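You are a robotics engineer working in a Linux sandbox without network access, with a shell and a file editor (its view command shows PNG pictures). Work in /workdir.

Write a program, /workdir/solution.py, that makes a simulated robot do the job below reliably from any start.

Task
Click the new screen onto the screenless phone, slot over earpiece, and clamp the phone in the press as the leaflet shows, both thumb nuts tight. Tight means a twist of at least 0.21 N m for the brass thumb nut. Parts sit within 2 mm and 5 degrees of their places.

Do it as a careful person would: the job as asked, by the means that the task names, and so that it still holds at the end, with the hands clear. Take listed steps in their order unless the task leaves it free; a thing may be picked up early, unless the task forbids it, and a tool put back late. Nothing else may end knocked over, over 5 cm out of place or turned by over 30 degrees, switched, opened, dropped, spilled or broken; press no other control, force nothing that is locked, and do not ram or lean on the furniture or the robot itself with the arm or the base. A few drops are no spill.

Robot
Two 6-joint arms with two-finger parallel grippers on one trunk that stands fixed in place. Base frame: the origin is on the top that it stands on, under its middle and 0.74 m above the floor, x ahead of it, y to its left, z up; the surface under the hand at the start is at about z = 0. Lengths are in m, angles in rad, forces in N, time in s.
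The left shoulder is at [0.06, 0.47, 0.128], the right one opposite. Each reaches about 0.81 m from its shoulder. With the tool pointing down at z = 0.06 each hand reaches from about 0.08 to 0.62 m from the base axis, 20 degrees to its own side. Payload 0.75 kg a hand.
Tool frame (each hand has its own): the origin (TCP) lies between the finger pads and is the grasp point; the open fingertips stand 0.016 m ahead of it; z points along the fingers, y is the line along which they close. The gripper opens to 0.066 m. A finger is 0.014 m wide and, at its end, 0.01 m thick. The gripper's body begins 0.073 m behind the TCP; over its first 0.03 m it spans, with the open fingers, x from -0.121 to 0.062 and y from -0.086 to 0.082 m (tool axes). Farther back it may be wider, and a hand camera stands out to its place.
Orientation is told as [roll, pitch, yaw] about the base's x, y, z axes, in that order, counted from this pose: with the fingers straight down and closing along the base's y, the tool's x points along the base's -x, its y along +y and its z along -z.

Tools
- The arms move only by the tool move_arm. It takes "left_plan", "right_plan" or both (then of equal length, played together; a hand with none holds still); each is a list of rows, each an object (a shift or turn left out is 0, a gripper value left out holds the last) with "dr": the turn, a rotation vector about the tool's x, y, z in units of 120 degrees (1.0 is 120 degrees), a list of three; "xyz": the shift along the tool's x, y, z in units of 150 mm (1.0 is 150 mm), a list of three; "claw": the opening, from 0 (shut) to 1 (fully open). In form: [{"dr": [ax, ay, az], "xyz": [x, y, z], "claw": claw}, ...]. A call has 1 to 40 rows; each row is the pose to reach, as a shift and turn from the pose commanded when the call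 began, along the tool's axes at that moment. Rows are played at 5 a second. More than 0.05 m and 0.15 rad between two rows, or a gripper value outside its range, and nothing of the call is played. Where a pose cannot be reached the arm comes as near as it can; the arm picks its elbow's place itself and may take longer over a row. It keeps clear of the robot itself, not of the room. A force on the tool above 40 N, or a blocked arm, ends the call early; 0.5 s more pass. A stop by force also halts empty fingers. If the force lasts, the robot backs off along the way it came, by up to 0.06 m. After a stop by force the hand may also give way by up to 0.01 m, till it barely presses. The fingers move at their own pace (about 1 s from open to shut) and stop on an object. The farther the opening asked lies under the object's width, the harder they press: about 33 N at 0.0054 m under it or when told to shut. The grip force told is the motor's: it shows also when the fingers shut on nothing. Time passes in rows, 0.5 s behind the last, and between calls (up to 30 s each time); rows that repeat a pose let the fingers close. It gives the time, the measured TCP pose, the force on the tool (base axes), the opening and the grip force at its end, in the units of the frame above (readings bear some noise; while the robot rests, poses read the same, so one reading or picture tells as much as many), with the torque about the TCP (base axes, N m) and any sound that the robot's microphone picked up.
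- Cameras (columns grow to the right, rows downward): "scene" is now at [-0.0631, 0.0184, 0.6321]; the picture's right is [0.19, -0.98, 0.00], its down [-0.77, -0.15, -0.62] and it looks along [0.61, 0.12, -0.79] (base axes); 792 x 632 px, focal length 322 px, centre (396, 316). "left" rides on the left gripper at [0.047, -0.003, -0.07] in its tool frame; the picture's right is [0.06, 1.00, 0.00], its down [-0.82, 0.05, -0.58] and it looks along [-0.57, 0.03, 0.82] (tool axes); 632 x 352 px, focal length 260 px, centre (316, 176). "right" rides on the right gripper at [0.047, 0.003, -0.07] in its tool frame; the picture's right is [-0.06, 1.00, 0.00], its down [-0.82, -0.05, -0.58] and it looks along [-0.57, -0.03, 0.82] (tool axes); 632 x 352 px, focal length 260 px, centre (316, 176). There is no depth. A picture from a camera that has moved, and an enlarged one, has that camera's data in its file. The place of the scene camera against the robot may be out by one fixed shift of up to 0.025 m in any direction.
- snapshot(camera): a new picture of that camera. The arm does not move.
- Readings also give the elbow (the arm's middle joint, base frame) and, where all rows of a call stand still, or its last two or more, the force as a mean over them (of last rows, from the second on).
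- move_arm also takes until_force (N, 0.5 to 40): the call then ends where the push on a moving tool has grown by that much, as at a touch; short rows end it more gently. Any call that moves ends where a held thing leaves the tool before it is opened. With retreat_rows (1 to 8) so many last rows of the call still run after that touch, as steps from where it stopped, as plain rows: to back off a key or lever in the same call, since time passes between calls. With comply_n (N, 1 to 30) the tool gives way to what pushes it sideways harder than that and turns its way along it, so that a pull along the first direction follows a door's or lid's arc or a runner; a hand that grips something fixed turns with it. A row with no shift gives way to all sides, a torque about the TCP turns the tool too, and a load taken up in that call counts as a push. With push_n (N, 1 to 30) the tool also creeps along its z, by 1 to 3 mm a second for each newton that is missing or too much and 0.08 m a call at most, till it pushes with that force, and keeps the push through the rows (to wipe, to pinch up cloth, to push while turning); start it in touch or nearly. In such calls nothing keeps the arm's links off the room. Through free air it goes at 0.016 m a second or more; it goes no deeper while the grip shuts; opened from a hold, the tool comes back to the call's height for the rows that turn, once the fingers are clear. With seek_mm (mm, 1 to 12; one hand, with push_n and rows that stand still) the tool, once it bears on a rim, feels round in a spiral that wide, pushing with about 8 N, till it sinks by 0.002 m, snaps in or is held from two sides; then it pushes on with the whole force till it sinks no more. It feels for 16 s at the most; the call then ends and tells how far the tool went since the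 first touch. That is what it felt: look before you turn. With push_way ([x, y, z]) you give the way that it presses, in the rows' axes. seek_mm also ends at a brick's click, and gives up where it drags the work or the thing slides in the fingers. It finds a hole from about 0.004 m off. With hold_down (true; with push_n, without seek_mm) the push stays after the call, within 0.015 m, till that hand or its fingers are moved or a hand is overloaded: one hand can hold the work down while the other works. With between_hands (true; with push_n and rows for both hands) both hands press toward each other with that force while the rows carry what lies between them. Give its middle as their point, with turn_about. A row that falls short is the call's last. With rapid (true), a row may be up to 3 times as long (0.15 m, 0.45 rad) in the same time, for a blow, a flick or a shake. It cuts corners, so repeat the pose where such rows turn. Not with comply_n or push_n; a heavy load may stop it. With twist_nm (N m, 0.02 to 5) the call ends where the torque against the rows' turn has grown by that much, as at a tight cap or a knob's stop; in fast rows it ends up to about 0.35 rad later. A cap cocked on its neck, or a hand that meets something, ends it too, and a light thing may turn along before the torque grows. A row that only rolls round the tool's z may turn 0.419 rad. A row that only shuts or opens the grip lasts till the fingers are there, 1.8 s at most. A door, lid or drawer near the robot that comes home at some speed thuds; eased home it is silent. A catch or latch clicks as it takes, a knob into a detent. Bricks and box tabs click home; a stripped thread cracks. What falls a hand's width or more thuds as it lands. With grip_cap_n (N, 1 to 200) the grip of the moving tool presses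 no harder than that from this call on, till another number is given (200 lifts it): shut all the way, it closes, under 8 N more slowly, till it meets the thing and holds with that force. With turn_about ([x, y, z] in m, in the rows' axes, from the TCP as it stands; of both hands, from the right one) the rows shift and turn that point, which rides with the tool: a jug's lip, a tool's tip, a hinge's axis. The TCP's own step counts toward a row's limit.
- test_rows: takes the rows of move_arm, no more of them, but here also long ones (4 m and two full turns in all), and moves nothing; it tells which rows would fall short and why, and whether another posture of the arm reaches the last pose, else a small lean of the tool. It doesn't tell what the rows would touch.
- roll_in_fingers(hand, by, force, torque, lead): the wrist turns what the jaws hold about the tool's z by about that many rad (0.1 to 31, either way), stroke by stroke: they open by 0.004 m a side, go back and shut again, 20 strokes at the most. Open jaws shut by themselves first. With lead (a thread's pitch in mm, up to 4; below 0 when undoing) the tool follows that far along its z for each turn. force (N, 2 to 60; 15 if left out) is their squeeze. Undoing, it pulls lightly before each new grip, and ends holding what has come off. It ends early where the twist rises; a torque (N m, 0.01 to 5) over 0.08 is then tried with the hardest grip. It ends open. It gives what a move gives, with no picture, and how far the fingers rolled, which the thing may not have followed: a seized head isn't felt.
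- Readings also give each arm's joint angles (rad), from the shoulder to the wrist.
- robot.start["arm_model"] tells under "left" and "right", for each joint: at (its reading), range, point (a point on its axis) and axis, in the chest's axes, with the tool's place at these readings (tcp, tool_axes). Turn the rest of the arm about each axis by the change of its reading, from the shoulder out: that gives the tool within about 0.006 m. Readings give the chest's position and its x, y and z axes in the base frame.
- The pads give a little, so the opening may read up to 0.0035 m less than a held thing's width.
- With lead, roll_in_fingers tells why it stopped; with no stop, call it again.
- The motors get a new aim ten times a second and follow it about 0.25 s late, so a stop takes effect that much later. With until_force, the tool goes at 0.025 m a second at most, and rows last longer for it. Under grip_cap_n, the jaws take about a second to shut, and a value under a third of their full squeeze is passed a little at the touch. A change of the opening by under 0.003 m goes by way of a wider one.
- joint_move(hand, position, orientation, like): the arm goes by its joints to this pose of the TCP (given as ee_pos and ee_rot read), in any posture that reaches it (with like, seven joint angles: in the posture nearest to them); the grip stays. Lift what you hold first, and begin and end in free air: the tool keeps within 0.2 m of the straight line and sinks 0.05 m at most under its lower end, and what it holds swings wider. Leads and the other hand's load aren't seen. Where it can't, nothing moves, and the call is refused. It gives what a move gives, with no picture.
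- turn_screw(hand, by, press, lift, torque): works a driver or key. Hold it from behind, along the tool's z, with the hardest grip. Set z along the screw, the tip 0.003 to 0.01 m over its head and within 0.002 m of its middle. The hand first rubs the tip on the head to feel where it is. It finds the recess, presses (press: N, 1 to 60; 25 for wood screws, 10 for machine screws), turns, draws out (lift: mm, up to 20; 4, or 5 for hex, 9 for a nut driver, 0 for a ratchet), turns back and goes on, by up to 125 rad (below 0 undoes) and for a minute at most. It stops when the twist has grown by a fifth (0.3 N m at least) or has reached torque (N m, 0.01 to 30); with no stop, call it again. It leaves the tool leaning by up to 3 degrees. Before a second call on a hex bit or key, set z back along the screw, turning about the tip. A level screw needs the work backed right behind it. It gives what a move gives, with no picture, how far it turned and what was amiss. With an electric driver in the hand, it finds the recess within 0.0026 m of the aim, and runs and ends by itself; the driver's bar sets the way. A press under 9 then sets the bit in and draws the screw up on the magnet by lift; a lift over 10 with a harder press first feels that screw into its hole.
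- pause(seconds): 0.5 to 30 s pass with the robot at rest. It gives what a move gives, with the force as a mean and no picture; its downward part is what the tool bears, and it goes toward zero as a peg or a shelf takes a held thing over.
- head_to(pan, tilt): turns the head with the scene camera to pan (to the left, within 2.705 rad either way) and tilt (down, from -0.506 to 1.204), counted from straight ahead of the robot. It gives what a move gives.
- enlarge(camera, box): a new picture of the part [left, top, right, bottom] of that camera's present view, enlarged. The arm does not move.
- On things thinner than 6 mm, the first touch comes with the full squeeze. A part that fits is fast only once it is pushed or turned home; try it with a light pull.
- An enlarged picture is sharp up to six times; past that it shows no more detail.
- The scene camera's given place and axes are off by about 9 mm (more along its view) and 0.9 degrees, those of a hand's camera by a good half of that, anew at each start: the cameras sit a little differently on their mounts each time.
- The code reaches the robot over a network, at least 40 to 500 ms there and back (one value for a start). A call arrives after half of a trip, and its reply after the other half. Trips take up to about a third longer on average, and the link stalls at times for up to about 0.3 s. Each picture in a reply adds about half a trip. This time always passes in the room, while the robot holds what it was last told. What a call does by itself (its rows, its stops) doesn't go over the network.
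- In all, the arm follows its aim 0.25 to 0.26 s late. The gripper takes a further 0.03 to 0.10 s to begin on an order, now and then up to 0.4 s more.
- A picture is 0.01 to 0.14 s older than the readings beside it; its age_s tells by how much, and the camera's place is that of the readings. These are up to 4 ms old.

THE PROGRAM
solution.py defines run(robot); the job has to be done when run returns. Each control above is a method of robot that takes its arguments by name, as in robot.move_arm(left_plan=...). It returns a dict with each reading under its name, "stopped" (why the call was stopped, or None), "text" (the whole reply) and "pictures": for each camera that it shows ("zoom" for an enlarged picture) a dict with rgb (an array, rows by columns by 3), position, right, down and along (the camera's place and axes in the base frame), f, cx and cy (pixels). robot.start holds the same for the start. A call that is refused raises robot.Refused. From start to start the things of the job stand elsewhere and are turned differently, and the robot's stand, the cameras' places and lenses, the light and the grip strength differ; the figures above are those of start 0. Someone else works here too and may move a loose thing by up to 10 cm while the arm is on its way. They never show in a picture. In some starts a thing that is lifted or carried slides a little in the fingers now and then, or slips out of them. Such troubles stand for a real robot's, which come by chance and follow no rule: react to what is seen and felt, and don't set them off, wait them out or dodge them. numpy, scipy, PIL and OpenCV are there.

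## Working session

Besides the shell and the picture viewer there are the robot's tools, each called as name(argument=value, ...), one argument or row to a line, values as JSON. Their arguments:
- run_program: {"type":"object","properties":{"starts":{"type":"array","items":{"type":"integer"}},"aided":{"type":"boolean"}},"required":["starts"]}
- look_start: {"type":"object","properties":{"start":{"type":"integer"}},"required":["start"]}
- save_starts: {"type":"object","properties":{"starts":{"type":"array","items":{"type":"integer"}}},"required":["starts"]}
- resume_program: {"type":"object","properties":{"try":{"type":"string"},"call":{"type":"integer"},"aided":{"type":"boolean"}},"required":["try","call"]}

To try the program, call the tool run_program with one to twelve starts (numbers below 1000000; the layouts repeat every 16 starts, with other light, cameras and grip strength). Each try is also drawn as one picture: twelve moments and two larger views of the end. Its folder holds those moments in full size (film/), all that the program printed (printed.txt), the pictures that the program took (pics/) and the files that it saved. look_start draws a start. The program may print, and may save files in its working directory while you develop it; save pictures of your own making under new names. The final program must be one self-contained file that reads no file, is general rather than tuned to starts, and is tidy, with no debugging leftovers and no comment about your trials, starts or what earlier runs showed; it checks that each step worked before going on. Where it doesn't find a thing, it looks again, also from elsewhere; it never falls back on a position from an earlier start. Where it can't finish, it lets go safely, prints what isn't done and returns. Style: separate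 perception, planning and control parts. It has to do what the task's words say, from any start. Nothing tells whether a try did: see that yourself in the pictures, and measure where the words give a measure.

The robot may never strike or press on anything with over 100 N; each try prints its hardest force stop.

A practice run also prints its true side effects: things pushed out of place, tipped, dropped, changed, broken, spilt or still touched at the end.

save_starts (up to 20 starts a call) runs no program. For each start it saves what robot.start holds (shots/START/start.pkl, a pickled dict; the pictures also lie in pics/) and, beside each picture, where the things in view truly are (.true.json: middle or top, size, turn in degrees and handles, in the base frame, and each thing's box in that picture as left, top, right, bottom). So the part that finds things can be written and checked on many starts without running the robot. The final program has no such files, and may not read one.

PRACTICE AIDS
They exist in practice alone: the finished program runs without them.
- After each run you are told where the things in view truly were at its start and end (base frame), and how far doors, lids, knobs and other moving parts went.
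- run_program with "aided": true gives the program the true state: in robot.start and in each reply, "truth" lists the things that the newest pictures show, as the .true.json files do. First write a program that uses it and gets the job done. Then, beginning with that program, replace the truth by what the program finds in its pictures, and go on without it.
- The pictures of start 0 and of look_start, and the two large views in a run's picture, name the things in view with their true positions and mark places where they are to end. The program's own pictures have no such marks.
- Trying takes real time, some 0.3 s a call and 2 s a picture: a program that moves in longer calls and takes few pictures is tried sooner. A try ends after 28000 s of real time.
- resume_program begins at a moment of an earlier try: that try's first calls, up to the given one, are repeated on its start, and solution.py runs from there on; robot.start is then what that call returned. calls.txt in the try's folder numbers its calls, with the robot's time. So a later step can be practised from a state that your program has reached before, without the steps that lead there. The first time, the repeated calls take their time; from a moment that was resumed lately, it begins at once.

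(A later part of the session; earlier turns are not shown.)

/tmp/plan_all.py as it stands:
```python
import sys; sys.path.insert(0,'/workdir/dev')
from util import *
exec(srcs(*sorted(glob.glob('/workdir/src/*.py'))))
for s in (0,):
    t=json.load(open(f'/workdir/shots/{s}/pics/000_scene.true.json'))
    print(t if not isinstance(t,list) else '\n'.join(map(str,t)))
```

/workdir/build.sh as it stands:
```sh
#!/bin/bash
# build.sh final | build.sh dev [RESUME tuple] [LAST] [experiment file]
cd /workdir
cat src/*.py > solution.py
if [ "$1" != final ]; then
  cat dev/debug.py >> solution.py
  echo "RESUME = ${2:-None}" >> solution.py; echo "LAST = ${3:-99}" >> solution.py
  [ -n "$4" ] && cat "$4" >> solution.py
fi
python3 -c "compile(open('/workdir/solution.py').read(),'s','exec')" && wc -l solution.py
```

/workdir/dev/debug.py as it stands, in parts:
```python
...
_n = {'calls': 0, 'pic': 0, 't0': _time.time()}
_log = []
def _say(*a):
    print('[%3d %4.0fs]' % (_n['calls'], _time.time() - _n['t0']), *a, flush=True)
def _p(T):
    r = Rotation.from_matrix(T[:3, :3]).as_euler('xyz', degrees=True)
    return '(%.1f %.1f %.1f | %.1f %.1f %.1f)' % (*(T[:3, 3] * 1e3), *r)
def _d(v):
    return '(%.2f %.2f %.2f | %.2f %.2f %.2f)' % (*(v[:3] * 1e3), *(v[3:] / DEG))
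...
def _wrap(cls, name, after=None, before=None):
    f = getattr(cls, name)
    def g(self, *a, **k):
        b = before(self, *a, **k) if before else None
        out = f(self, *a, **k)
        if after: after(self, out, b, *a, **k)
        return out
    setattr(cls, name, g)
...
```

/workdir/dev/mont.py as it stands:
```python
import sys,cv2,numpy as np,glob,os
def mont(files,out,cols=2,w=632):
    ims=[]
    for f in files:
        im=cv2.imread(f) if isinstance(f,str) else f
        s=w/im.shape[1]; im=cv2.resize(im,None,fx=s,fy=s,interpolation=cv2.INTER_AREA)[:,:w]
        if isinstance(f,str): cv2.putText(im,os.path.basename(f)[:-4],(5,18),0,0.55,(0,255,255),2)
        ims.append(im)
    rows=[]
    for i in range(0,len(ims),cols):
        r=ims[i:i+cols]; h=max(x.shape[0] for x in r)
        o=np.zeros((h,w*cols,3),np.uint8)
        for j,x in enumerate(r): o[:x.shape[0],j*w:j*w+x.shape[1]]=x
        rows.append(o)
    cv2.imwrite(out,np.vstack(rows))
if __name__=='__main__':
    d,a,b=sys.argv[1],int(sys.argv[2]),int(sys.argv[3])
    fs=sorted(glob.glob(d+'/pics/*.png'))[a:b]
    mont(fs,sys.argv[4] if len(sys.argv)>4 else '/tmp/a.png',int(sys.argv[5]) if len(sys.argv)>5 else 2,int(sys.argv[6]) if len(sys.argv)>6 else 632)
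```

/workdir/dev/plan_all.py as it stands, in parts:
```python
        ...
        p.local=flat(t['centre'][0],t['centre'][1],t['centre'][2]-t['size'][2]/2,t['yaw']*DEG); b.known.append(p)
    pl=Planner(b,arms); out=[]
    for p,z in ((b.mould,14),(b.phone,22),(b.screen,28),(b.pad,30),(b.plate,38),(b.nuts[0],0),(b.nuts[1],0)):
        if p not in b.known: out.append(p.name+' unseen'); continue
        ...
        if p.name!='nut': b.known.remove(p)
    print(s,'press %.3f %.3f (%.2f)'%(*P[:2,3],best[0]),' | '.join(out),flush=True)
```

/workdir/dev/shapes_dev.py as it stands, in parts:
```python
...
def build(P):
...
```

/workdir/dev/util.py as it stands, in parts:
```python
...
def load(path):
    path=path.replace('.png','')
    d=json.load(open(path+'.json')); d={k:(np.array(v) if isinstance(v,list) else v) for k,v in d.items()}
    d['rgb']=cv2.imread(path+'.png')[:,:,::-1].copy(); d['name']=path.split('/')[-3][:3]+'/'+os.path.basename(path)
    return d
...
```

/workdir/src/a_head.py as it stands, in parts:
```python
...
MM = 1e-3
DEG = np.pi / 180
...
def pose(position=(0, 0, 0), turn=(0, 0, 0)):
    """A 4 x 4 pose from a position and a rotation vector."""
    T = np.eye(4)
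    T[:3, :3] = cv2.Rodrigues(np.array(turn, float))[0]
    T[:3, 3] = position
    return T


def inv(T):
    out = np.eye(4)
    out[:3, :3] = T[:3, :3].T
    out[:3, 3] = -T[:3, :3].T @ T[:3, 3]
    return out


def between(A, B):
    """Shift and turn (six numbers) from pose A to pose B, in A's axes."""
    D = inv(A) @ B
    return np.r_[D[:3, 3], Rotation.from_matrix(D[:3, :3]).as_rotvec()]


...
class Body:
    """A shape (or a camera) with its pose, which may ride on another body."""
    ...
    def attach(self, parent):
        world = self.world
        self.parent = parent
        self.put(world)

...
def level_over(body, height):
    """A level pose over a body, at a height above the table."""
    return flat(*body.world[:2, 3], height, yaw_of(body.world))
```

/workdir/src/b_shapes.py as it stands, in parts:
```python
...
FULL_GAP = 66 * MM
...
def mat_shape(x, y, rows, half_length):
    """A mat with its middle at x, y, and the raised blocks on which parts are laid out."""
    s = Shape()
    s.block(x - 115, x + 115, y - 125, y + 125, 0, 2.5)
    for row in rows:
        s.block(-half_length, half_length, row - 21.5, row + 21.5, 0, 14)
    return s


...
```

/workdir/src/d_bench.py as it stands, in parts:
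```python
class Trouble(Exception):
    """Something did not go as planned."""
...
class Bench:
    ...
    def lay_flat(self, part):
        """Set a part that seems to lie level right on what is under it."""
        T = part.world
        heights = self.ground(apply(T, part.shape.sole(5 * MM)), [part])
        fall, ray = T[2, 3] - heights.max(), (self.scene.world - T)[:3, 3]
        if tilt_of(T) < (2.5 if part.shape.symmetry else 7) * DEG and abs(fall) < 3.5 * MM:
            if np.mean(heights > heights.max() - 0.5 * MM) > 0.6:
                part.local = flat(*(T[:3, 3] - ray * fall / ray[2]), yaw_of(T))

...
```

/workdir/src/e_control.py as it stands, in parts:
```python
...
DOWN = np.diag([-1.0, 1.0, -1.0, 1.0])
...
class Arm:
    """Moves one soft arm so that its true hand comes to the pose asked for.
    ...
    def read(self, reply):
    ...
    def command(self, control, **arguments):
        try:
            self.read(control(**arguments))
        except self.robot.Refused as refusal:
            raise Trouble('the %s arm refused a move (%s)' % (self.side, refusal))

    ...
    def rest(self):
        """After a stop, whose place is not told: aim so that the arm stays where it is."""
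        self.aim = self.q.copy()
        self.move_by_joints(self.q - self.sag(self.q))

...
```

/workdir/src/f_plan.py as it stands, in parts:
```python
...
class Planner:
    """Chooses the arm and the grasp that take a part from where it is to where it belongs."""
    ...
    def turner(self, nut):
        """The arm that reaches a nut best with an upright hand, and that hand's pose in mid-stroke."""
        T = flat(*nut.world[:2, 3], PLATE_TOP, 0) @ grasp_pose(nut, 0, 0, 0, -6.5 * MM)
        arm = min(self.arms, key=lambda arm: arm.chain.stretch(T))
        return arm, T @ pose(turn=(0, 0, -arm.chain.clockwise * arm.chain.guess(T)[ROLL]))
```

```bash
cd /workdir; sed -n 300,560p src/g_job.py; cat dev/brief.sh
```

```text
        """Bring a part to the pose seat(). After a trouble, begin again from wherever it has got to."""
        missed = []
        for _ in range(self.ATTEMPTS):
            lost = part not in self.bench.known
            if lost:
                self.locate(part)
            source = part.world
            try:
                if lost:
                    self.inspect(part, seat())
                if self.press_home(part, seat()) or self.attempt(part, seat, missed):
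                    self.bench.stack.append(part)
                    return
            except Trouble as trouble:
                print('Trying again: %s.' % trouble)
                self.back_out(part, source)
        raise Trouble('the %s does not come to its place' % part.name)


class Turner:
    """Runs the nuts down their studs and tightens them, by strokes of the wrist."""

    STROKE, LAP, STEP, FINE_STEP = 4.7, 0.8, 0.27, 0.08
    WRIST_STIFFNESS, WRIST_PLAY = 8.5, 0.006
    BEARING, TIGHT, FIRM = 0.17, 0.28, 0.345
    ROOM, SEEN_DOWN = 0.35 * MM, 2.0 * MM
    OPENING = 38 * MM

    def __init__(self, bench, planner, handler):
        self.bench, self.planner, self.handler = bench, planner, handler

    def on_stud(self, k, height):
        return level_over(self.bench.press, height) @ pose((k * STUD_X, 0, 0))

    def stand_upright(self, nut, height):
        nut.local = self.on_stud(np.sign(apply(inv(self.bench.press.world), nut.world[:3, 3])[0]), height)

    def seen_height(self, arm, nut):
        """How high the pictures show a nut above the plate."""
        counted = nut.local
        for _ in range(3):
            if self.bench.sight_nut(arm, nut):
                height, nut.local = nut.world[2, 3] - PLATE_TOP, counted
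                return height
            arm.go(raised(arm.hand.world, 12 * MM) @ pose(turn=(0, 0, 0.4)))
        raise Trouble('a nut is not on its stud')

    def centre_on(self, arm, nut, tolerance):
        """Set the wrist's own axis on the nut's, however the wrist is rolled."""
        goal = apply(self.planner.turner(nut)[1], (0, 0, 13 * MM))

        def miss(q):
            T = arm.true_pose(q * (np.arange(6) != ROLL))
            return np.r_[(apply(T, (0, 0, 13 * MM)) - goal) * (1, 1, 0.5), 0.04 * T[:2, 2]]

        arm.settle(miss, lambda m: np.abs(m).max() < tolerance, 4)

    def go_to(self, nut, look):
        """Bring open fingers round a nut on its stud."""
        arm, T = self.planner.turner(nut)
        if norm((arm.hand.world - T)[:3, 3]) > 5 * MM:
            self.handler.make_room_for(arm)
            arm.travel(raised(T, 25 * MM), claw=40 * MM / FULL_GAP)
            if look:
                self.seen_height(arm, nut)
            arm.go(raised(T, 20 * MM), T, stride=7 * MM)
        self.centre_on(arm, nut, 0.9 * MM)
        return arm

    def take_hold(self, arm, nut):
        arm.grip(0)
        demand(self.handler.holds(arm, nut), 'the fingers missed a nut')

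    def twist(self, arm):
        """The twist on the nut, from the wrist's reading and from how far it trails its aim."""
        return (arm.reply[arm.side + '_torque'][2] + self.WRIST_STIFFNESS * (arm.roll_lag - self.WRIST_PLAY)) / 2

    def spin(self, arm, nut, angle):
        """Turn a free nut, clockwise or back. Tells whether it ran all the way."""
        count = int(np.ceil(abs(angle) / self.STROKE))
        end, free = angle / count / 2, True
        for _ in range(count):
            if free:
                arm.roll_to(-end, self.OPENING)
                self.centre_on(arm, nut, 1.3 * MM)
                self.take_hold(arm, nut)
                free = arm.roll_to(end, twist_nm=0.2)
                nut.local = raised(nut.local, -(arm.wound + end) * THREAD_LEAD)
        arm.roll_to(0, self.OPENING)
        return free

    def run_down(self, nut):
        """Run a nut that lies on its thread down until it is just short of the plate."""
        start = HANDLING['nut'].seat
        self.stand_upright(nut, start if nut.world[2, 3] > start - 2 * MM else nut.world[2, 3])
        for lap in range(4):
            arm = self.go_to(nut, look=not lap)
            free = self.spin(arm, nut, max(nut.world[2, 3] - PLATE_TOP - self.ROOM, 0.1 * MM) / THREAD_LEAD)
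            height = self.seen_height(arm, nut)
            if height < self.SEEN_DOWN:
                self.stand_upright(nut, PLATE_TOP + self.ROOM)
                return
            self.stand_upright(nut, PLATE_TOP + height - 1 * MM)
            if not free:
                self.spin(self.go_to(nut, look=False), nut, -np.pi)
        raise Trouble('a nut does not run down')

    def turn_on(self, nut, angle, look):
        """Turn a nut on in steps, and in fine ones once it bears. Gives the greatest twist."""
        arm = self.go_to(nut, look)
        aim, most = -angle / 2, 0.0
        arm.roll_to(aim)
        self.take_hold(arm, nut)
        while most < self.FIRM and aim < angle / 2 + (0.5 if most > self.BEARING else -0.1):
            aim += self.FINE_STEP if most > self.BEARING else self.STEP
            arm.roll_to(aim)
            most = max(most, self.twist(arm))
        if most > self.BEARING:
            arm.roll_to(arm.wound)
        arm.grip(self.OPENING)
        return most

    def tighten(self, nuts):
        """Turn the nuts by turns, so that the plate stays level, until each withstands the twist after the other."""
        tight, look = 0, False
        for visit in range(30):
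            try:
                twist = self.turn_on(nuts[visit % 2], self.LAP * (1 if visit < 10 else 2), look or visit % 8 > 5)
                tight, look = tight + 1 if twist > self.TIGHT else 0, False
            except Trouble as trouble:
                print('Trying again: %s.' % trouble)
                self.handler.make_room_for(None)
                tight, look = 0, True
            if tight == 3:
                return
        raise Trouble('a nut does not come tight')


class Job:
    """The steps of the leaflet."""

    def __init__(self, robot):
        self.robot, self.sounds = robot, []
        self.arms = [Arm(robot, side, self.sounds) for side in ('left', 'right')]
        self.bench = Bench(robot, self.arms)
        self.planner = Planner(self.bench, self.arms)
        self.handler = Handler(self.arms, self.bench, self.planner)
        self.turner = Turner(self.bench, self.planner, self.handler)

    def get_ready(self):
        bench = self.bench
        self.handler.make_room_for(None)
        bench.survey()
        x, y = bench.press.world[:2, 3]
        for arm, beside, height in [(self.arms[0], 0.13, 0.16), (self.arms[1], -0.13, 0.16), (self.arms[0], 0.09, 0.2)]:
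            self.handler.make_room_for(arm)
            arm.travel(flat(x, y + beside, height, -np.sign(beside) * np.pi / 2) @ DOWN)
            if bench.align_with_arm(arm):
                return
        raise Trouble('the hand cameras do not find the press')

    def lay_on(self, part, below, turn=0.0):
        self.handler.install(part, lambda: level_over(below, HANDLING[part.name].seat) @ flat(0, 0, 0, turn))

    def fit_mould(self):
        self.lay_on(self.bench.mould, self.bench.press)

    def fit_phone(self):
        """The earpiece goes to the left, as on the leaflet."""
        mould = self.bench.mould
        self.lay_on(self.bench.phone, mould, 0 if np.sin(yaw_of(mould.world)) < 0 else np.pi)

    def lay_screen(self):
        self.lay_on(self.bench.screen, self.bench.phone)

    def clicked(self):
        return [sound for sound in self.sounds if sound in ('snap', 'pop')][-1:] == ['snap']

    def click_screen(self):
        screen = self.bench.screen
        for _ in range(3):
            try:
                for along in (0, 35 * MM, -35 * MM):
                    self.handler.press_on(screen, along, self.clicked)
                    if self.clicked():
                        return
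            except Trouble as trouble:
                print('While pressing on the screen: %s.' % trouble)
            if self.clicked():
                return
            print('Trying again: the screen does not click.')
            self.bench.forget(screen)
            self.lay_screen()
        raise Trouble('the screen does not click')

    def fit_pad(self):
        self.lay_on(self.bench.pad, self.bench.press)

    def fit_plate(self):
        self.lay_on(self.bench.plate, self.bench.press)

    def pair_nuts(self):
        """Each nut with the stud that it is brought to most easily."""
        for nut in self.bench.nuts:
            if nut not in self.bench.known:
                self.handler.locate(nut)

        def cost(nut, k):
            move = self.planner.best(nut, alike(nut, self.turner.on_stud(k, HANDLING['nut'].seat)))
            return 20 if move is None else move.cost

        return min((list(zip(self.bench.nuts, sides)) for sides in ((1, -1), (-1, 1))),
                   key=lambda pairs: sum(cost(*pair) for pair in pairs))

    def fit_nut(self, nut, k):
        for _ in range(3):
            self.handler.install(nut, lambda: self.turner.on_stud(k, HANDLING['nut'].seat))
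            try:
                return self.turner.run_down(nut)
            except Trouble as trouble:
                print('Trying again: %s.' % trouble)
                self.handler.back_out(nut, nut.world)
        raise Trouble('a nut does not run down')

    def fit_nuts(self):
        for nut, k in self.pair_nuts():
            self.fit_nut(nut, k)

    def tighten_nuts(self):
        self.turner.tighten([body for body in reversed(self.bench.stack) if body in self.bench.nuts])
        demand(self.clicked(), 'the screen has come loose')

    def steps(self):
        return [('look at the bench', self.get_ready), ('put the mould on the studs', self.fit_mould),
                ('lay the phone in the mould', self.fit_phone), ('lay the screen on the phone', self.lay_screen),
                ('click the screen on', self.click_screen), ('lay the pad on', self.fit_pad),
                ('lay the plate on', self.fit_plate), ('run the nuts down', self.fit_nuts),
                ('tighten the nuts', self.tighten_nuts)]

    def withdraw(self):
        """Open the fingers and take the hands away."""
        for arm in self.arms:
            try:
                if not arm.parked:
                    arm.grip(max(arm.gap + 7 * MM, 40 * MM))
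                arm.park()
            except Trouble as trouble:
                print('While withdrawing: %s.' % trouble)


def run(robot):
    job = Job(robot)
    steps = job.steps()
    for k, (_, step) in enumerate(steps):
        try:
            step()
        except Trouble as trouble:
            print('Stopped: %s. Not done: %s.' % (trouble, ', '.join(name for name, _ in steps[k:])))
            break
    job.withdraw()
#!/bin/bash
# brief.sh run_folder : the main events of a try
grep -E "=== step|Trying|While|Stopped|Trouble|heard|stopped: [a-z]|TURN|SOUNDS| False |plan |Error" runs/$1/printed.txt | cut -c1-${2:-170}
```

View /workdir/start0/pics/000_scene.png

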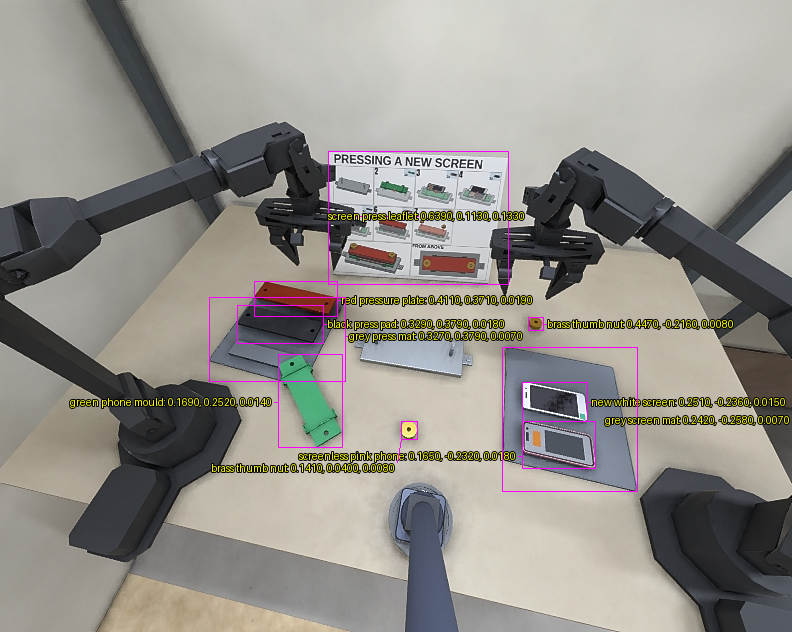

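```bash
cd /workdir; ls runs | tail -20; ls shots; cat dev/exp18.py; cat dev/util.py | head -60; nproc; ls runs/031_start4 | head -30; python3 -c "
import json
for t in json.load(open('/workdir/shots/6/pics/000_scene.true.json'))['things']: print(t)"
```

```text
018_start0
019_start0
020_start0
021_start0
022_start0
023_start0
024_start0
025_start0
026_start0
027_start0
028_start0
029_start1
029_start2
029_start3
029_start4
030_start1
031_start4
031_start6
032_start6
033_start6
0
1
10
11
12
13
14
15
2
3
4
5
6
7
8
9
def experiment(job):
    b, h, pl = job.bench, job.handler, job.planner
    part = b.screen
    for a in job.arms:
        a.read(job.robot.start); a.parked = False; a.rest(); a.parked = True
    b.forget(part); b.known.append(part)
    part.local = flat(0.397, -0.017, 0, -90.6 * DEG)
    def far(tag):
        T = part.local.copy(); v = b.zoom(T, part.shape, 40 * MM)
        f = Fit([(v, part)], {part: spread(10, 0.5, 0.3, 6)}, b.blockers()).search((8, 4, 2)).refine(); _draw(f, tag)
        _say('FAR', tag, 'agree %.2f' % f.agreement(), _p(part.world), 'moved', (part.world - T)[:3, 3] * 1e3)
    far('first')
    for way, mode in (((0.02, -0.04), 'push'), ((0.01, -0.04), 'sink')):
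        arm, T = pl.touch(part, 0, 0)
        _say(arm.side, _p(T @ DOWN)); h.make_room_for(arm)
        arm.travel(raised(T, 30 * MM), claw=0.0); arm.go(raised(T, 4 * MM))
        if mode == 'sink':
            arm.go(raised(T, -5 * MM), stride=4 * MM); p0 = apply(arm.hand.world, FINGER_TIP)
            arm.go(shifted(T, (*way, -5 * MM)), stride=3 * MM)
        else:
            p0 = apply(arm.hand.world, FINGER_TIP)
            wayq = arm.line(arm.q, shifted(arm.hand.world, (*way, 0)), 3 * MM)
            aims = [arm.aim] * 5 + [q - arm.sag(q) for q in wayq] + [wayq[-1] - arm.sag(wayq[-1])] * 2
            arm.play(aims, push_n=3, push_way=(arm.chain.pose(arm.aim)[2, :3] * -1).tolist())
        _say('TIP moved', (apply(arm.hand.world, FINGER_TIP) - p0) * 1e3, 'to', apply(arm.hand.world, FINGER_TIP) * 1e3)
        if mode == 'push': arm.rest()
        arm.go(raised(arm.hand.world, 15 * MM)); arm.park()
        part.local = shifted(part.local, (way[0] * 0.7, way[1] * 0.7, 0)); far(mode)
    for k, press in enumerate((3, 3, 1.5)):
        g = min((grasp_pose(part, y, 0, 0, 0) for y in (0, np.pi)), key=lambda g: pl.reach_cost(arm, part.world @ g))
        if k == 1: g = min((grasp_pose(part, y, l * DEG, 0, 0) for y in (0, np.pi) for l in (-25, 25)), key=lambda g: pl.reach_cost(arm, part.world @ g))
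        arm.travel(raised(part.world @ g, 40 * MM), claw=1.0); h.look_at_loose(arm, part, True)
        arm.go(raised(part.world @ g, 7 * MM)); h.look_at_loose(arm, part, False)
        def miss(q):
            T = inv(part.world) @ arm.true_pose(q)
            return np.r_[(apply(T, FINGER_TIP) - apply(raised(g, 5 * MM), FINGER_TIP)) * (0.3, 1, 0.4), 0.1 * between(g, T)[3:] * (2, 0.4, 0.4)]
        arm.settle(miss, lambda m: np.abs(m).max() < 1.3 * MM, 5)
        arm.sink(apply(inv(part.world) @ arm.hand.world, TIP_CORNERS)[:, 2].min() + press * MM, rest=False)
        tips = apply(inv(part.world) @ arm.hand.world, TIP_CORNERS)[:, 2] * 1e3
        _say('tips', tips)
        if tips.min() > 3: return
        arm.grip(0); _say('GAP', arm.gap * 1e3)
        if h.holds(arm, part):
            part.attach(arm.hand); T0 = part.local.copy()
            try:
                arm.go(raised(arm.hand.world, 15 * MM)); v = arm.picture()
                f = Fit([(v, part)], {part: spread(3, 3, 3, 3)}, b.blockers()).search((5, 2.5, 1.2)).refine(); _draw(f, 'held')
                _say('HELD agree %.2f' % f.agreement(), _d(between(T0, part.local)), 'overhang %.2f' % (h.overhang(part) * 1e3), 'gap', arm.gap)
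                arm.go(raised(arm.hand.world, -13 * MM))
            except Trouble as t: _say('TROUBLE', t)
            part.attach(None)
        arm.grip(0.066); arm.go(raised(arm.hand.world, 35 * MM)); part.local = flat(*part.world[:2, 3], 0, yaw_of(part.world))
import sys; sys.path.insert(0,'/workdir/dev')
import numpy as np, cv2, json, glob, os, pickle
from mont import mont
def load(path):
    path=path.replace('.png','')
    d=json.load(open(path+'.json')); d={k:(np.array(v) if isinstance(v,list) else v) for k,v in d.items()}
    d['rgb']=cv2.imread(path+'.png')[:,:,::-1].copy(); d['name']=path.split('/')[-3][:3]+'/'+os.path.basename(path)
    return d
def pic(run,n):
    return load(glob.glob(f'/workdir/runs/{run:03d}_*/pics/{n:03d}_*.png')[0])
def srcs(*names):
    return ''.join(open(n).read() for n in names)
def campose(p):
    T=np.eye(4); R=np.c_[p['right'],p['down'],p['along']]; U,_,V=np.linalg.svd(R); T[:3,:3]=U@V; T[:3,3]=p['position']; return T
def draw(view,sights,scale=1,crop=None):
    im=np.clip(view.rgb[:,:,::-1],0,255).astype(np.uint8).copy()
    if scale!=1: im=cv2.resize(im,None,fx=scale,fy=scale,interpolation=cv2.INTER_CUBIC)
    for s in sights:
        if s.view is not view: continue
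        good=(s.trust>0)&(np.abs(s.misses())<np.maximum(0.9,0.35*s.per_mm))
        for p,g in zip(s.pixels,good):
            q=(p+0.5)*scale-0.5
            cv2.circle(im,(int(q[0]*16),int(q[1]*16)),16,(255,255,0) if g else (255,0,255),-1,cv2.LINE_AA,4)
    return im
2
calls.txt
film
film.png
fit_005_find.jpg
fit_006_find.jpg
fit_010_find.jpg
fit_011_find.jpg
fit_012_find.jpg
fit_013_find.jpg
fit_014_find.jpg
fit_016_align.jpg
fit_018_part.jpg
fit_020_part.jpg
fit_028_stack.jpg
fit_032_stack.jpg
fit_035_stack.jpg
fit_040_stack.jpg
fit_042_part.jpg
fit_044_part.jpg
fit_051_stack.jpg
fit_055_stack.jpg
fit_058_stack.jpg
fit_061_stack.jpg
fit_065_stack.jpg
fit_067_part.jpg
fit_069_part.jpg
fit_074_stack.jpg
fit_078_stack.jpg
fit_083_stack.jpg
fit_086_stack.jpg
{'name': 'green phone mould', 'centre': [0.283, 0.144, 0.014], 'size': [0.194, 0.066, 0.012], 'yaw': -180.0, 'tilt': 15, 'foot_top_z': [0.0, 0.029], 'box': [326, 278, 366, 361]}
{'name': 'screenless pink phone', 'centre': [0.211, -0.224, 0.018], 'size': [0.125, 0.059, 0.007], 'yaw': -112.0, 'tilt': 0, 'foot_top_z': [0.014, 0.021], 'box': [495, 333, 565, 382]}
{'name': 'black press pad', 'centre': [0.353, 0.338, 0.018], 'size': [0.194, 0.056, 0.008], 'yaw': -104.0, 'tilt': 0, 'foot_top_z': [0.014, 0.022], 'box': [219, 264, 310, 306]}
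{'name': 'red pressure plate', 'centre': [0.433, 0.319, 0.019], 'size': [0.2, 0.054, 0.01], 'yaw': -104.0, 'tilt': 0, 'foot_top_z': [0.014, 0.024], 'box': [237, 238, 326, 277]}
{'name': 'new white screen', 'centre': [0.291, -0.256, 0.015], 'size': [0.122, 0.056, 0.002], 'yaw': -112.0, 'tilt': 0, 'foot_top_z': [0.014, 0.016], 'box': [507, 303, 571, 345]}
{'name': 'brass thumb nut', 'centre': [0.511, -0.029, 0.008], 'size': [0.03, 0.03, 0.016], 'yaw': 33.0, 'tilt': 0, 'foot_top_z': [0.0, 0.016], 'box': [423, 235, 436, 248]}
{'name': 'brass thumb nut', 'centre': [0.442, 0.045, 0.008], 'size': [0.03, 0.03, 0.016], 'yaw': -119.0, 'tilt': 0, 'foot_top_z': [0.0, 0.016], 'box': [392, 255, 405, 268]}
{'name': 'grey screen mat', 'centre': [0.275, -0.274, 0.007], 'size': [0.23, 0.25, 0.014], 'yaw': -112.0, 'tilt': 0, 'foot_top_z': [0.0, 0.014], 'box': [475, 272, 611, 410]}
{'name': 'grey press mat', 'centre': [0.351, 0.339, 0.007], 'size': [0.23, 0.25, 0.014], 'yaw': -104.0, 'tilt': 0, 'foot_top_z': [0.0, 0.014], 'box': [190, 255, 334, 350]}
{'name': 'screen press leaflet', 'centre': [0.657, -0.039, 0.133], 'size': [0.42, 0.193, 0.265], 'yaw': -89.0, 'tilt': 0, 'foot_top_z': [0.0, 0.265], 'box': [347, 84, 546, 232]}
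```

```bash
cd /workdir; sed -i 's/s.block(x - 115, x + 115, y - 125, y + 125, 0, 2.5)/s.block(x - 115, x + 115, y - 125, y + 125, 0, 4)/' src/b_shapes.py
python3 - <<'E'
s=open('dev/plan_all.py').read()
s=s.replace("    pl=Planner(b,arms); out=[]\n","""    for part, mat in ((b.screen, mat_shape(22, -8, (0, -86), 50)), (b.pad, mat_shape(0, 0, (-82, 0, 82), 77))):
        if part in b.known: b.fixtures.append(Body('mat', mat, level_over(part, 0)))
    pl=Planner(b,arms); out=[]; t0=time.time()
""").replace("' | '.join(out),flush=True)","' | '.join(out),'%.0fs'%(time.time()-t0),flush=True)")
open('dev/plan_all.py','w').write(s)
E
(python3 dev/plan_all.py 0 1 2 3 4 5 6 7 > /tmp/p0.txt 2>&1 & python3 dev/plan_all.py 8 9 10 11 12 13 14 15 > /tmp/p1.txt 2>&1; wait); cat /tmp/p0.txt /tmp/p1.txt
```

```text
0 press 0.327 0.053 (0.89) mould l0.6/l0/a0/d3.0 | phone r1.9/l20/a0/d4.5 | screen r2.0/l20/a0/d6.5 | pad l0.6/l0/a0/d3.5 | plate l0.6/l0/a0/d2.5 | nut l0.0/l0/a-4/d-2.0,r0.0/l0/a-4/d-2.0 | nut r4.0/l30/a-3/d-2.0,r1.2/l0/a-4/d-2.0 1s
1 press 0.322 0.016 (0.73) mould l0.9/l0/a0/d-0.0 | phone r1.2/l10/a0/d4.5 | screen r1.3/l10/a0/d6.5 | pad l0.4/l0/a0/d3.5 | plate l0.5/l0/a0/d2.5 | nut r2.3/l25/a-4/d-2.0,r0.0/l0/a-4/d-2.0 | nut r2.4/l25/a-4/d-2.0,r0.2/l0/a-4/d-2.0 2s
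2 press 0.274 -0.074 (0.85) mould r1.2/l0/a0/d-1.3 | phone r0.6/l0/a0/d4.5 | screen r0.6/l0/a0/d6.5 | pad l2.2/l20/a0/d3.5 | plate l2.2/l20/a0/d2.5 | nut r0.0/l0/a-4/d-2.0,r0.0/l0/a-4/d-2.0 | nut r0.4/l0/a-4/d-2.0,r0.4/l0/a-4/d-2.0 1s
3 press 0.342 0.175 (0.84) mould l1.0/l0/a0/d-0.0 | phone l3.3/l25/a-15/d4.5 | screen l5.5/l30/a-15/d6.5 | pad l0.7/l0/a0/d3.5 | plate l2.5/l0/a0/d2.5 | nut l0.1/l0/a-4/d-2.0,l0.1/l0/a-4/d-2.0 | nut NONE,r2.3/l25/a-4/d-2.0 1s
4 press 0.311 0.165 (0.91) mould l1.3/l0/a0/d-0.0 | phone l3.7/l30/a-15/d4.5 | screen l3.4/l25/a-15/d6.5 | pad l0.6/l0/a0/d3.5 | plate l1.0/l0/a0/d2.5 | nut l0.1/l0/a-4/d-2.0,l0.1/l0/a-4/d-2.0 | nut l2.5/l10/a-4/d-2.0,l2.5/l10/a-4/d-2.0 1s
5 press 0.312 -0.067 (0.91) mould l2.6/l20/a0/d-0.0 | phone r0.5/l0/a0/d4.5 | screen r0.5/l0/a0/d6.5 | pad l2.2/l20/a0/d3.5 | plate l2.2/l20/a0/d2.5 | nut l0.4/l5/a-4/d-2.0,r0.1/l0/a-4/d-2.0 | nut r2.7/l30/a-3/d-2.0,r2.8/l30/a-3/d-2.0 1s
6 press 0.326 -0.007 (0.67) mould l1.6/l5/a-12/d3.0 | phone r0.6/l5/a0/d4.5 | screen r0.7/l5/a0/d6.5 | pad l1.3/l5/a0/d3.5 | plate l2.1/l5/a0/d2.5 | nut r3.9/l30/a-3/d-2.0,r3.9/l30/a-3/d-2.0 | nut l1.8/l15/a-4/d-2.0,l2.3/l25/a-4/d-2.0 1s
7 press 0.347 0.024 (0.68) mould l0.7/l5/a0/d3.0 | phone r1.7/l15/a0/d4.5 | screen r1.7/l15/a0/d6.5 | pad l0.8/l5/a0/d3.5 | plate l0.8/l5/a0/d2.5 | nut l0.5/l5/a-4/d-2.0,r0.0/l0/a-4/d-2.0 | nut l2.1/l25/a-4/d-2.0,r1.6/l15/a-4/d-2.0 1s
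8 press 0.288 0.034 (0.83) mould l0.9/l0/a0/d-0.0 | phone r1.0/l10/a0/d4.5 | screen r1.1/l10/a0/d6.5 | pad l0.4/l0/a0/d3.5 | plate l0.5/l0/a0/d2.5 | nut l1.2/l15/a-4/d-2.0,r1.1/l10/a-4/d-2.0 | nut l0.9/l5/a-4/d-2.0,l1.4/l10/a-4/d-2.0 1s
9 press 0.314 -0.026 (0.88) mould l1.5/l10/a0/d3.0 | phone r0.3/l0/a0/d4.5 | screen r0.4/l0/a0/d6.5 | pad l1.3/l10/a0/d3.5 | plate l2.5/l10/a0/d2.5 | nut r2.3/l15/a-4/d-2.0,r0.2/l0/a-4/d-2.0 | nut r1.3/l15/a-4/d-2.0,r0.1/l0/a-4/d-2.0 5s
10 press 0.304 0.080 (0.73) mould l1.2/l0/a-12/d3.0 | phone r2.2/l20/a0/d4.5 | screen r2.3/l25/a0/d6.5 | pad l0.6/l0/a0/d3.5 | plate l1.1/l0/a0/d2.5 | nut l0.3/l0/a-4/d-2.0,l0.5/l5/a-4/d-2.0 | nut NONE,r0.5/l0/a-4/d-2.0 2s
11 press 0.316 -0.030 (0.84) mould r1.1/l0/a0/d0.7 | phone r0.3/l0/a0/d4.5 | screen r0.4/l0/a0/d6.5 | pad l1.4/l10/a0/d3.5 | plate l1.5/l10/a0/d2.5 | nut l1.5/l10/a-4/d-2.0,l2.5/l30/a-3/d-2.0 | nut r4.0/l30/a-3/d-2.0,r3.3/l0/a-4/d-2.0 2s
12 press 0.270 0.020 (0.75) mould NONE | phone r0.9/l5/a0/d4.5 | screen r0.9/l5/a0/d6.5 | pad l0.5/l0/a0/d3.5 | plate l0.5/l0/a0/d2.5 | nut r2.0/l25/a-4/d-2.0,r0.3/l0/a-4/d-2.0 | nut r2.1/l25/a-4/d-2.0,r0.0/l0/a-4/d-2.0 2s
13 press 0.288 0.008 (0.87) mould l0.5/l0/a0/d3.0 | phone r0.7/l0/a0/d4.5 | screen r0.8/l0/a0/d6.5 | pad l0.5/l0/a0/d3.5 | plate l0.5/l0/a0/d2.5 | nut l0.4/l5/a-4/d-2.0,l1.7/l20/a-4/d-2.0 | nut l1.4/l15/a-4/d-2.0,r0.9/l10/a-4/d-2.0 2s
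14 press 0.332 -0.051 (0.72) mould l2.7/l15/a-12/d3.0 | phone r0.4/l0/a0/d4.5 | screen r0.5/l0/a0/d6.5 | pad l2.0/l20/a0/d3.5 | plate l2.8/l20/a0/d2.5 | nut r1.2/l15/a-4/d-2.0,r0.0/l0/a-4/d-2.0 | nut r1.7/l15/a-4/d-2.0,r0.8/l0/a-4/d-5.4 2s
15 press 0.322 0.074 (0.89) mould l0.6/l0/a0/d3.0 | phone r2.5/l20/a0/d4.5 | screen r2.3/l25/a0/d6.5 | pad l0.5/l0/a0/d3.5 | plate l0.7/l0/a0/d2.5 | nut l0.5/l0/a-4/d-2.0,l0.8/l5/a-4/d-2.0 | nut NONE,r0.1/l0/a-4/d-2.0 1s
```

```bash
cd /workdir; cat > dev/drops.py <<'E'

# forced drops, to practise the recovery
_drop = {'armed': None, 'left': {}, 'rng': None}
def _arm_drop(s, arm, part, place):
    caller = _sys._getframe(2).f_code.co_name
    if caller == 'bring_over' and _drop['left'].get(id(part), 0) > 0:
        _drop['left'][id(part)] -= 1; _drop['armed'] = part
_wrap(Handler, 'carry', None, _arm_drop)
_plain_play = Arm.play
def _dropping_play(self, aims, claw=None, **options):
    part = _drop['armed']
    if part is None: return _plain_play(self, aims, claw, **options)
    _drop['armed'] = None
    n = min(len(aims), 39); lo = int(n * DROP_RANGE[0]); k = int(_drop['rng'].integers(max(lo, 2), max(int(n * DROP_RANGE[1]), 3)))
    cut = aims[:min(k + 2, n)]; origin, rows = self.chain.pose(self.aim), []
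    for aim in cut:
        step = between(origin, self.chain.pose(aim))
        rows.append({'xyz': (step[:3] / 0.15).tolist(), 'dr': (step[3:] / (120 * DEG)).tolist()})
    rows[min(k, len(rows)) - 1]['claw'] = min((self.gap + 9 * MM) / FULL_GAP, 1.0)
    self.command(self.robot.move_arm, **{self.side + '_plan': rows}); self.aim = cut[-1]
    _say('FORCED DROP', part.name, 'row', k, 'of', n, 'at', _p(part.world))
    part.attach(None); self.rest()
    raise Trouble('forced drop of the ' + part.name)
Arm.play = _dropping_play
_wrap(Planner, 'drag', lambda s, o, b, part, *a, **k: _say('plan drag', part.name, None if o is None else (o[0].side, _p(o[1] @ DOWN), o[2] * 1e3)))
_wrap(Handler, 'install', lambda s, o, b, part, *a, **k: _say('INSTALLED', part.name))
_wrap(Handler, 'inspect', lambda s, o, b, part, *a, **k: _say('INSPECTED', part.name, _p(part.world), 'in press', _p(inv(s.bench.press.world) @ part.world)))
def experiment(job):
    b = job.bench
    _drop['rng'] = np.random.default_rng(int(abs(job.robot.start['left_ee_pos'][0]) * 1e5) + SEED)
    _drop['left'] = {id(p): DROPS.get(p.name, 0) for p in b.loose}
    if SKIP_RUN: job.turner.run_down = lambda nut: None
    return RESUME[1] if RESUME else 0
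E
mk(){ { cat dev/drops.py; echo "$1"; } > /tmp/exp.py; }
mk "DROPS = dict(mould=1, phone=1, screen=1, pad=1, plate=1, nut=1); SEED = 1; DROP_RANGE = (0.15, 1.0); SKIP_RUN = True"
./build.sh dev None 7 /tmp/exp.py
sed -i 's/|plan |Error/|plan |Error|FORCED|INSTALLED|INSPECTED|find /' dev/brief.sh; cat dev/brief.sh
```

```text
2323 solution.py
#!/bin/bash
# brief.sh run_folder : the main events of a try
grep -E "=== step|Trying|While|Stopped|Trouble|heard|stopped: [a-z]|TURN|SOUNDS| False |plan |Error|FORCED|INSTALLED|INSPECTED|find " runs/$1/printed.txt | cut -c1-${2:-170}
```

run_program(
  starts=[7,12],
)

```text
start 7: the program ran to its end; ended at 33 s after 14 calls; force stops 0; side effects: none; picture: runs/034_start7/film.png
truly, at the start (base frame, m): green phone mould middle [0.155, 0.086, 0.009], turned 81.0 degrees; screenless pink phone middle [0.251, -0.288, 0.018], turned -82.0 degrees; black press pad middle [0.265, 0.285, 0.018], turned -76.0 degrees; red pressure plate middle [0.345, 0.305, 0.019], turned -76.0 degrees; new white screen middle [0.336, -0.276, 0.015], turned -82.0 degrees; brass thumb nut middle [0.154, -0.057, 0.008], turned -56.0 degrees; brass thumb nut middle [0.425, -0.017, 0.008], turned 54.0 degrees; grey press mat middle [0.263, 0.285, 0.007], turned -76.0 degrees; grey screen mat middle [0.331, -0.299, 0.007], turned -82.0 degrees; screen press leaflet middle [0.61, -0.057, 0.133], turned -86.0 degrees
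truly, at the end (base frame, m): green phone mould middle [0.155, 0.086, 0.009], turned 81.0 degrees; screenless pink phone middle [0.251, -0.288, 0.018], turned -82.0 degrees; black press pad middle [0.265, 0.285, 0.018], turned -76.0 degrees; red pressure plate middle [0.345, 0.305, 0.019], turned -76.0 degrees; new white screen middle [0.336, -0.276, 0.015], turned -82.0 degrees; brass thumb nut middle [0.154, -0.057, 0.008], turned -56.0 degrees; brass thumb nut middle [0.425, -0.017, 0.008], turned 54.0 degrees; grey press mat middle [0.263, 0.285, 0.007], turned -76.0 degrees; grey screen mat middle [0.331, -0.299, 0.007], turned -82.0 degrees; screen press leaflet middle [0.61, -0.057, 0.133], turned -86.0 degrees
[  0    1s] left mount (2.48 -3.49 5.57 | -0.39 0.52 0.14)
[  0    1s] right mount (2.82 3.26 5.68 | 0.04 -0.19 0.64)
[  0    1s] === step 0 look at the bench
[  5   19s] find mould True (173.3 98.1 -1.8 | -1.1 -1.3 81.9) f.mould:0.99/228
[  6   24s] find plate True (361.1 317.9 12.4 | -0.5 0.5 104.5) f.plate:1.00/152
[  8   35s] find pad True (280.6 295.9 13.0 | -0.5 0.1 104.8) f.pad:0.12/152
[  9   48s] find screen True (355.0 -261.8 17.9 | 1.1 -0.5 -81.5) f.screen:1.00/156
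[ 10   56s] find phone True (272.3 -276.1 13.3 | 1.2 -0.5 -81.5) f.phone:1.00/222
[ 11   60s] find nut True (172.6 -44.7 -0.6 | -0.3 -0.6 0.0) f.nut:0.98/82
[ 12   64s] find nut True (442.7 -3.0 3.7 | -0.1 -0.7 0.0) f.nut:0.93/81
[ 12   64s]    press (338.4 22.8 -0.3 | -0.0 0.0 90.4)
[ 12   64s]    mould (173.3 98.1 0.6 | -0.3 -1.5 81.9)
[ 12   64s]    plate (360.7 317.4 14.0 | 0.0 0.0 104.5)
[ 12   64s]    pad (280.8 295.8 14.9 | 0.3 -0.4 104.8)
[ 12   64s]    screen (356.5 -262.7 14.0 | 0.0 0.0 -81.5)
[ 12   64s]    phone (272.4 -276.1 12.3 | 0.4 -0.1 -81.5)
[ 12   64s]    nut (172.9 -44.8 0.0 | 0.0 0.0 0.0)
[ 12   64s]    nut (444.0 -3.0 0.0 | 0.0 0.0 -0.0)
[ 13   71s]     l _dropping_play 19 rows; at (338.1 151.5 159.1 | 0.0 0.3 -90.1) lag [ 4.1  5.6 -5.1 -3.3  3.2  2.5] F [-1.1, 1.2, -1.4] Tz 0.02 gap 66.2
[ 14   75s] align  True {} hand moved (-0.00 -0.00 0.62 | -0.16 1.14 -1.82) err (-0.00 0.00 0.62 | -0.16 1.14 -1.82)
[ 14   75s]        c.press:0.90/240 c.mould:0.95/113 c.screen:0.90/100 c.phone:0.82/142 c.nut:0.95/80
Traceback (most recent call last):
  File "solution.py", line 2279, in run
    _say('=== step', k, name); step(); _save(job, k + 1)
                                       ~~~~~^^^^^^^^^^^^
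  File "solution.py", line 2248, in _save
    with open('state_%d.pkl' % k, 'wb') as f: P(f).dump(job)
                                              ~~~~~~~~~^^^^^
AttributeError: Can't get local object 'experiment.<locals>.<lambda>'

SOUNDS [] calls 14 real 75

start 12: the program ran to its end; ended at 30 s after 13 calls; force stops 0; side effects: none; picture: runs/034_start12/film.png
truly, at the start (base frame, m): green phone mould middle [0.182, 0.28, 0.014], turned 62.0 degrees; screenless pink phone middle [0.221, -0.282, 0.018], turned -62.0 degrees; black press pad middle [0.318, 0.263, 0.018], turned -107.0 degrees; red pressure plate middle [0.397, 0.239, 0.019], turned -107.0 degrees; new white screen middle [0.297, -0.242, 0.015], turned -62.0 degrees; brass thumb nut middle [0.414, -0.282, 0.012], turned 45.0 degrees; brass thumb nut middle [0.31, -0.342, 0.012], turned 93.0 degrees; grey screen mat middle [0.301, -0.265, 0.007], turned -62.0 degrees; grey press mat middle [0.316, 0.264, 0.007], turned -107.0 degrees; screen press leaflet middle [0.61, 0.027, 0.133], turned -90.0 degrees
truly, at the end (base frame, m): green phone mould middle [0.182, 0.28, 0.014], turned 62.0 degrees; screenless pink phone middle [0.221, -0.282, 0.018], turned -62.0 degrees; black press pad middle [0.318, 0.263, 0.018], turned -107.0 degrees; red pressure plate middle [0.397, 0.239, 0.019], turned -107.0 degrees; new white screen middle [0.297, -0.242, 0.015], turned -62.0 degrees; brass thumb nut middle [0.414, -0.282, 0.012], turned 45.0 degrees; brass thumb nut middle [0.31, -0.342, 0.012], turned 93.0 degrees; grey press mat middle [0.316, 0.264, 0.007], turned -107.0 degrees; grey screen mat middle [0.301, -0.265, 0.007], turned -62.0 degrees; screen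 press leaflet middle [0.61, 0.027, 0.133], turned -90.0 degrees
[  0    1s] left mount (-0.39 -1.88 2.73 | -0.15 0.18 -0.17)
[  0    1s] right mount (-4.02 1.90 -5.05 | 0.30 -0.01 0.01)
[  0    1s] === step 0 look at the bench
[  5   18s] find mould True (177.5 295.5 9.0 | -9.8 -2.2 60.9) f.mould:1.00/227
[  6   23s] find plate True (390.5 250.0 12.6 | 0.9 -0.4 71.7) f.plate:1.00/152
[  7   29s] find pad True (312.5 275.9 13.3 | 0.7 -0.4 71.7) f.pad:1.00/152
[  8   40s] find screen True (276.5 -227.8 15.5 | -0.1 0.5 -63.5) f.screen:0.98/156
[  9   49s] find phone True (201.8 -268.0 12.1 | -0.1 0.4 -63.5) f.phone:0.98/222
[ 10   53s] find nut True (394.6 -272.8 1.0 | 0.3 0.4 0.0) f.nut:0.95/82
[ 11   57s] find nut True (288.6 -329.8 1.6 | 0.3 0.3 0.0) f.nut:0.95/82
[ 11   57s]    press (257.1 23.4 0.8 | 0.1 -0.1 88.5)
[ 11   57s]    mould (177.6 295.5 10.9 | -9.4 -2.2 60.8)
[ 11   57s]    plate (390.6 249.9 13.1 | 1.3 -0.5 71.7)
[ 11   57s]    pad (312.5 275.8 14.3 | 1.0 -0.5 71.7)
[ 11   57s]    screen (277.4 -228.5 14.0 | 0.0 0.0 -63.5)
[ 11   57s]    phone (201.9 -268.0 12.3 | -0.3 0.7 -63.5)
[ 11   57s]    nut (394.6 -272.8 0.1 | 0.4 0.7 0.0)
[ 11   57s]    nut (286.9 -328.2 4.0 | 0.0 0.0 0.0)
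[ 12   64s]     l _dropping_play 21 rows; at (257.4 152.4 157.1 | -0.1 0.0 -90.1) lag [-0.1  5.8  2.4  1.7 -7.2 -2.7] F [0.9, 0.2, -1.3] Tz 0.01 gap 65.9
[ 13   69s] align  True {} hand moved (0.00 -0.01 -3.06 | -0.28 0.20 4.32) err (-0.00 -0.01 -3.06 | -0.28 0.20 4.32)
[ 13   69s]        c.press:0.84/240 c.screen:0.70/156 c.phone:0.70/204 c.nut:0.38/81 c.nut:0.92/33
Traceback (most recent call last):
  File "solution.py", line 2279, in run
    _say('=== step', k, name); step(); _save(job, k + 1)
                                       ~~~~~^^^^^^^^^^^^
  File "solution.py", line 2248, in _save
    with open('state_%d.pkl' % k, 'wb') as f: P(f).dump(job)
                                              ~~~~~~~~~^^^^^
AttributeError: Can't get local object 'experiment.<locals>.<lambda>'

SOUNDS [] calls 13 real 69
```

```bash
cd /workdir; sed -i 's/if np.mean(heights > heights.max() - 0.5 \* MM) > 0.6:/if np.mean(heights > heights.max() - 0.5 * MM) > 0.5:/' src/d_bench.py
sed -i 's/    if SKIP_RUN: job.turner.run_down = lambda nut: None/    if SKIP_RUN: Turner.run_down = lambda self, nut: None/' dev/drops.py
cat > dev/mk.sh <<'E'
#!/bin/bash
# mk.sh "<settings>" RESUME LAST
cd /workdir; { cat dev/drops.py; echo "$1"; } > /tmp/exp.py; ./build.sh dev "${2:-None}" ${3:-7} /tmp/exp.py
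E
chmod +x dev/mk.sh
dev/mk.sh "DROPS = dict(mould=1, phone=1, screen=1, pad=1, plate=1, nut=1); SEED = 1; DROP_RANGE = (0.15, 1.0); SKIP_RUN = True"
python3 - <<'E'
s=open('/workdir/dev/debug.py').read()
s=s.replace("""def _say(*a):
    print('[%3d %4.0fs]' % (_n['calls'], _time.time() - _n['t0']), *a, flush=True)""","""def _say(*a):
    with open('log.txt', 'a') as f: print('[%3d %4.0fs]' % (_n['calls'], _time.time() - _n['t0']), *a, file=f)
_print = print
def print(*a, **k):
    if k: return _print(*a, **k)
    _print(*a); _say(*a)""")
open('/workdir/dev/debug.py','w').write(s)
E
sed -i 's#runs/$1/printed.txt#runs/$1/log.txt#' dev/brief.sh
dev/mk.sh "DROPS = dict(mould=1, phone=1, screen=1, pad=1, plate=1, nut=1); SEED = 1; DROP_RANGE = (0.15, 1.0); SKIP_RUN = True"
```

```text
2323 solution.py
2327 solution.py
```

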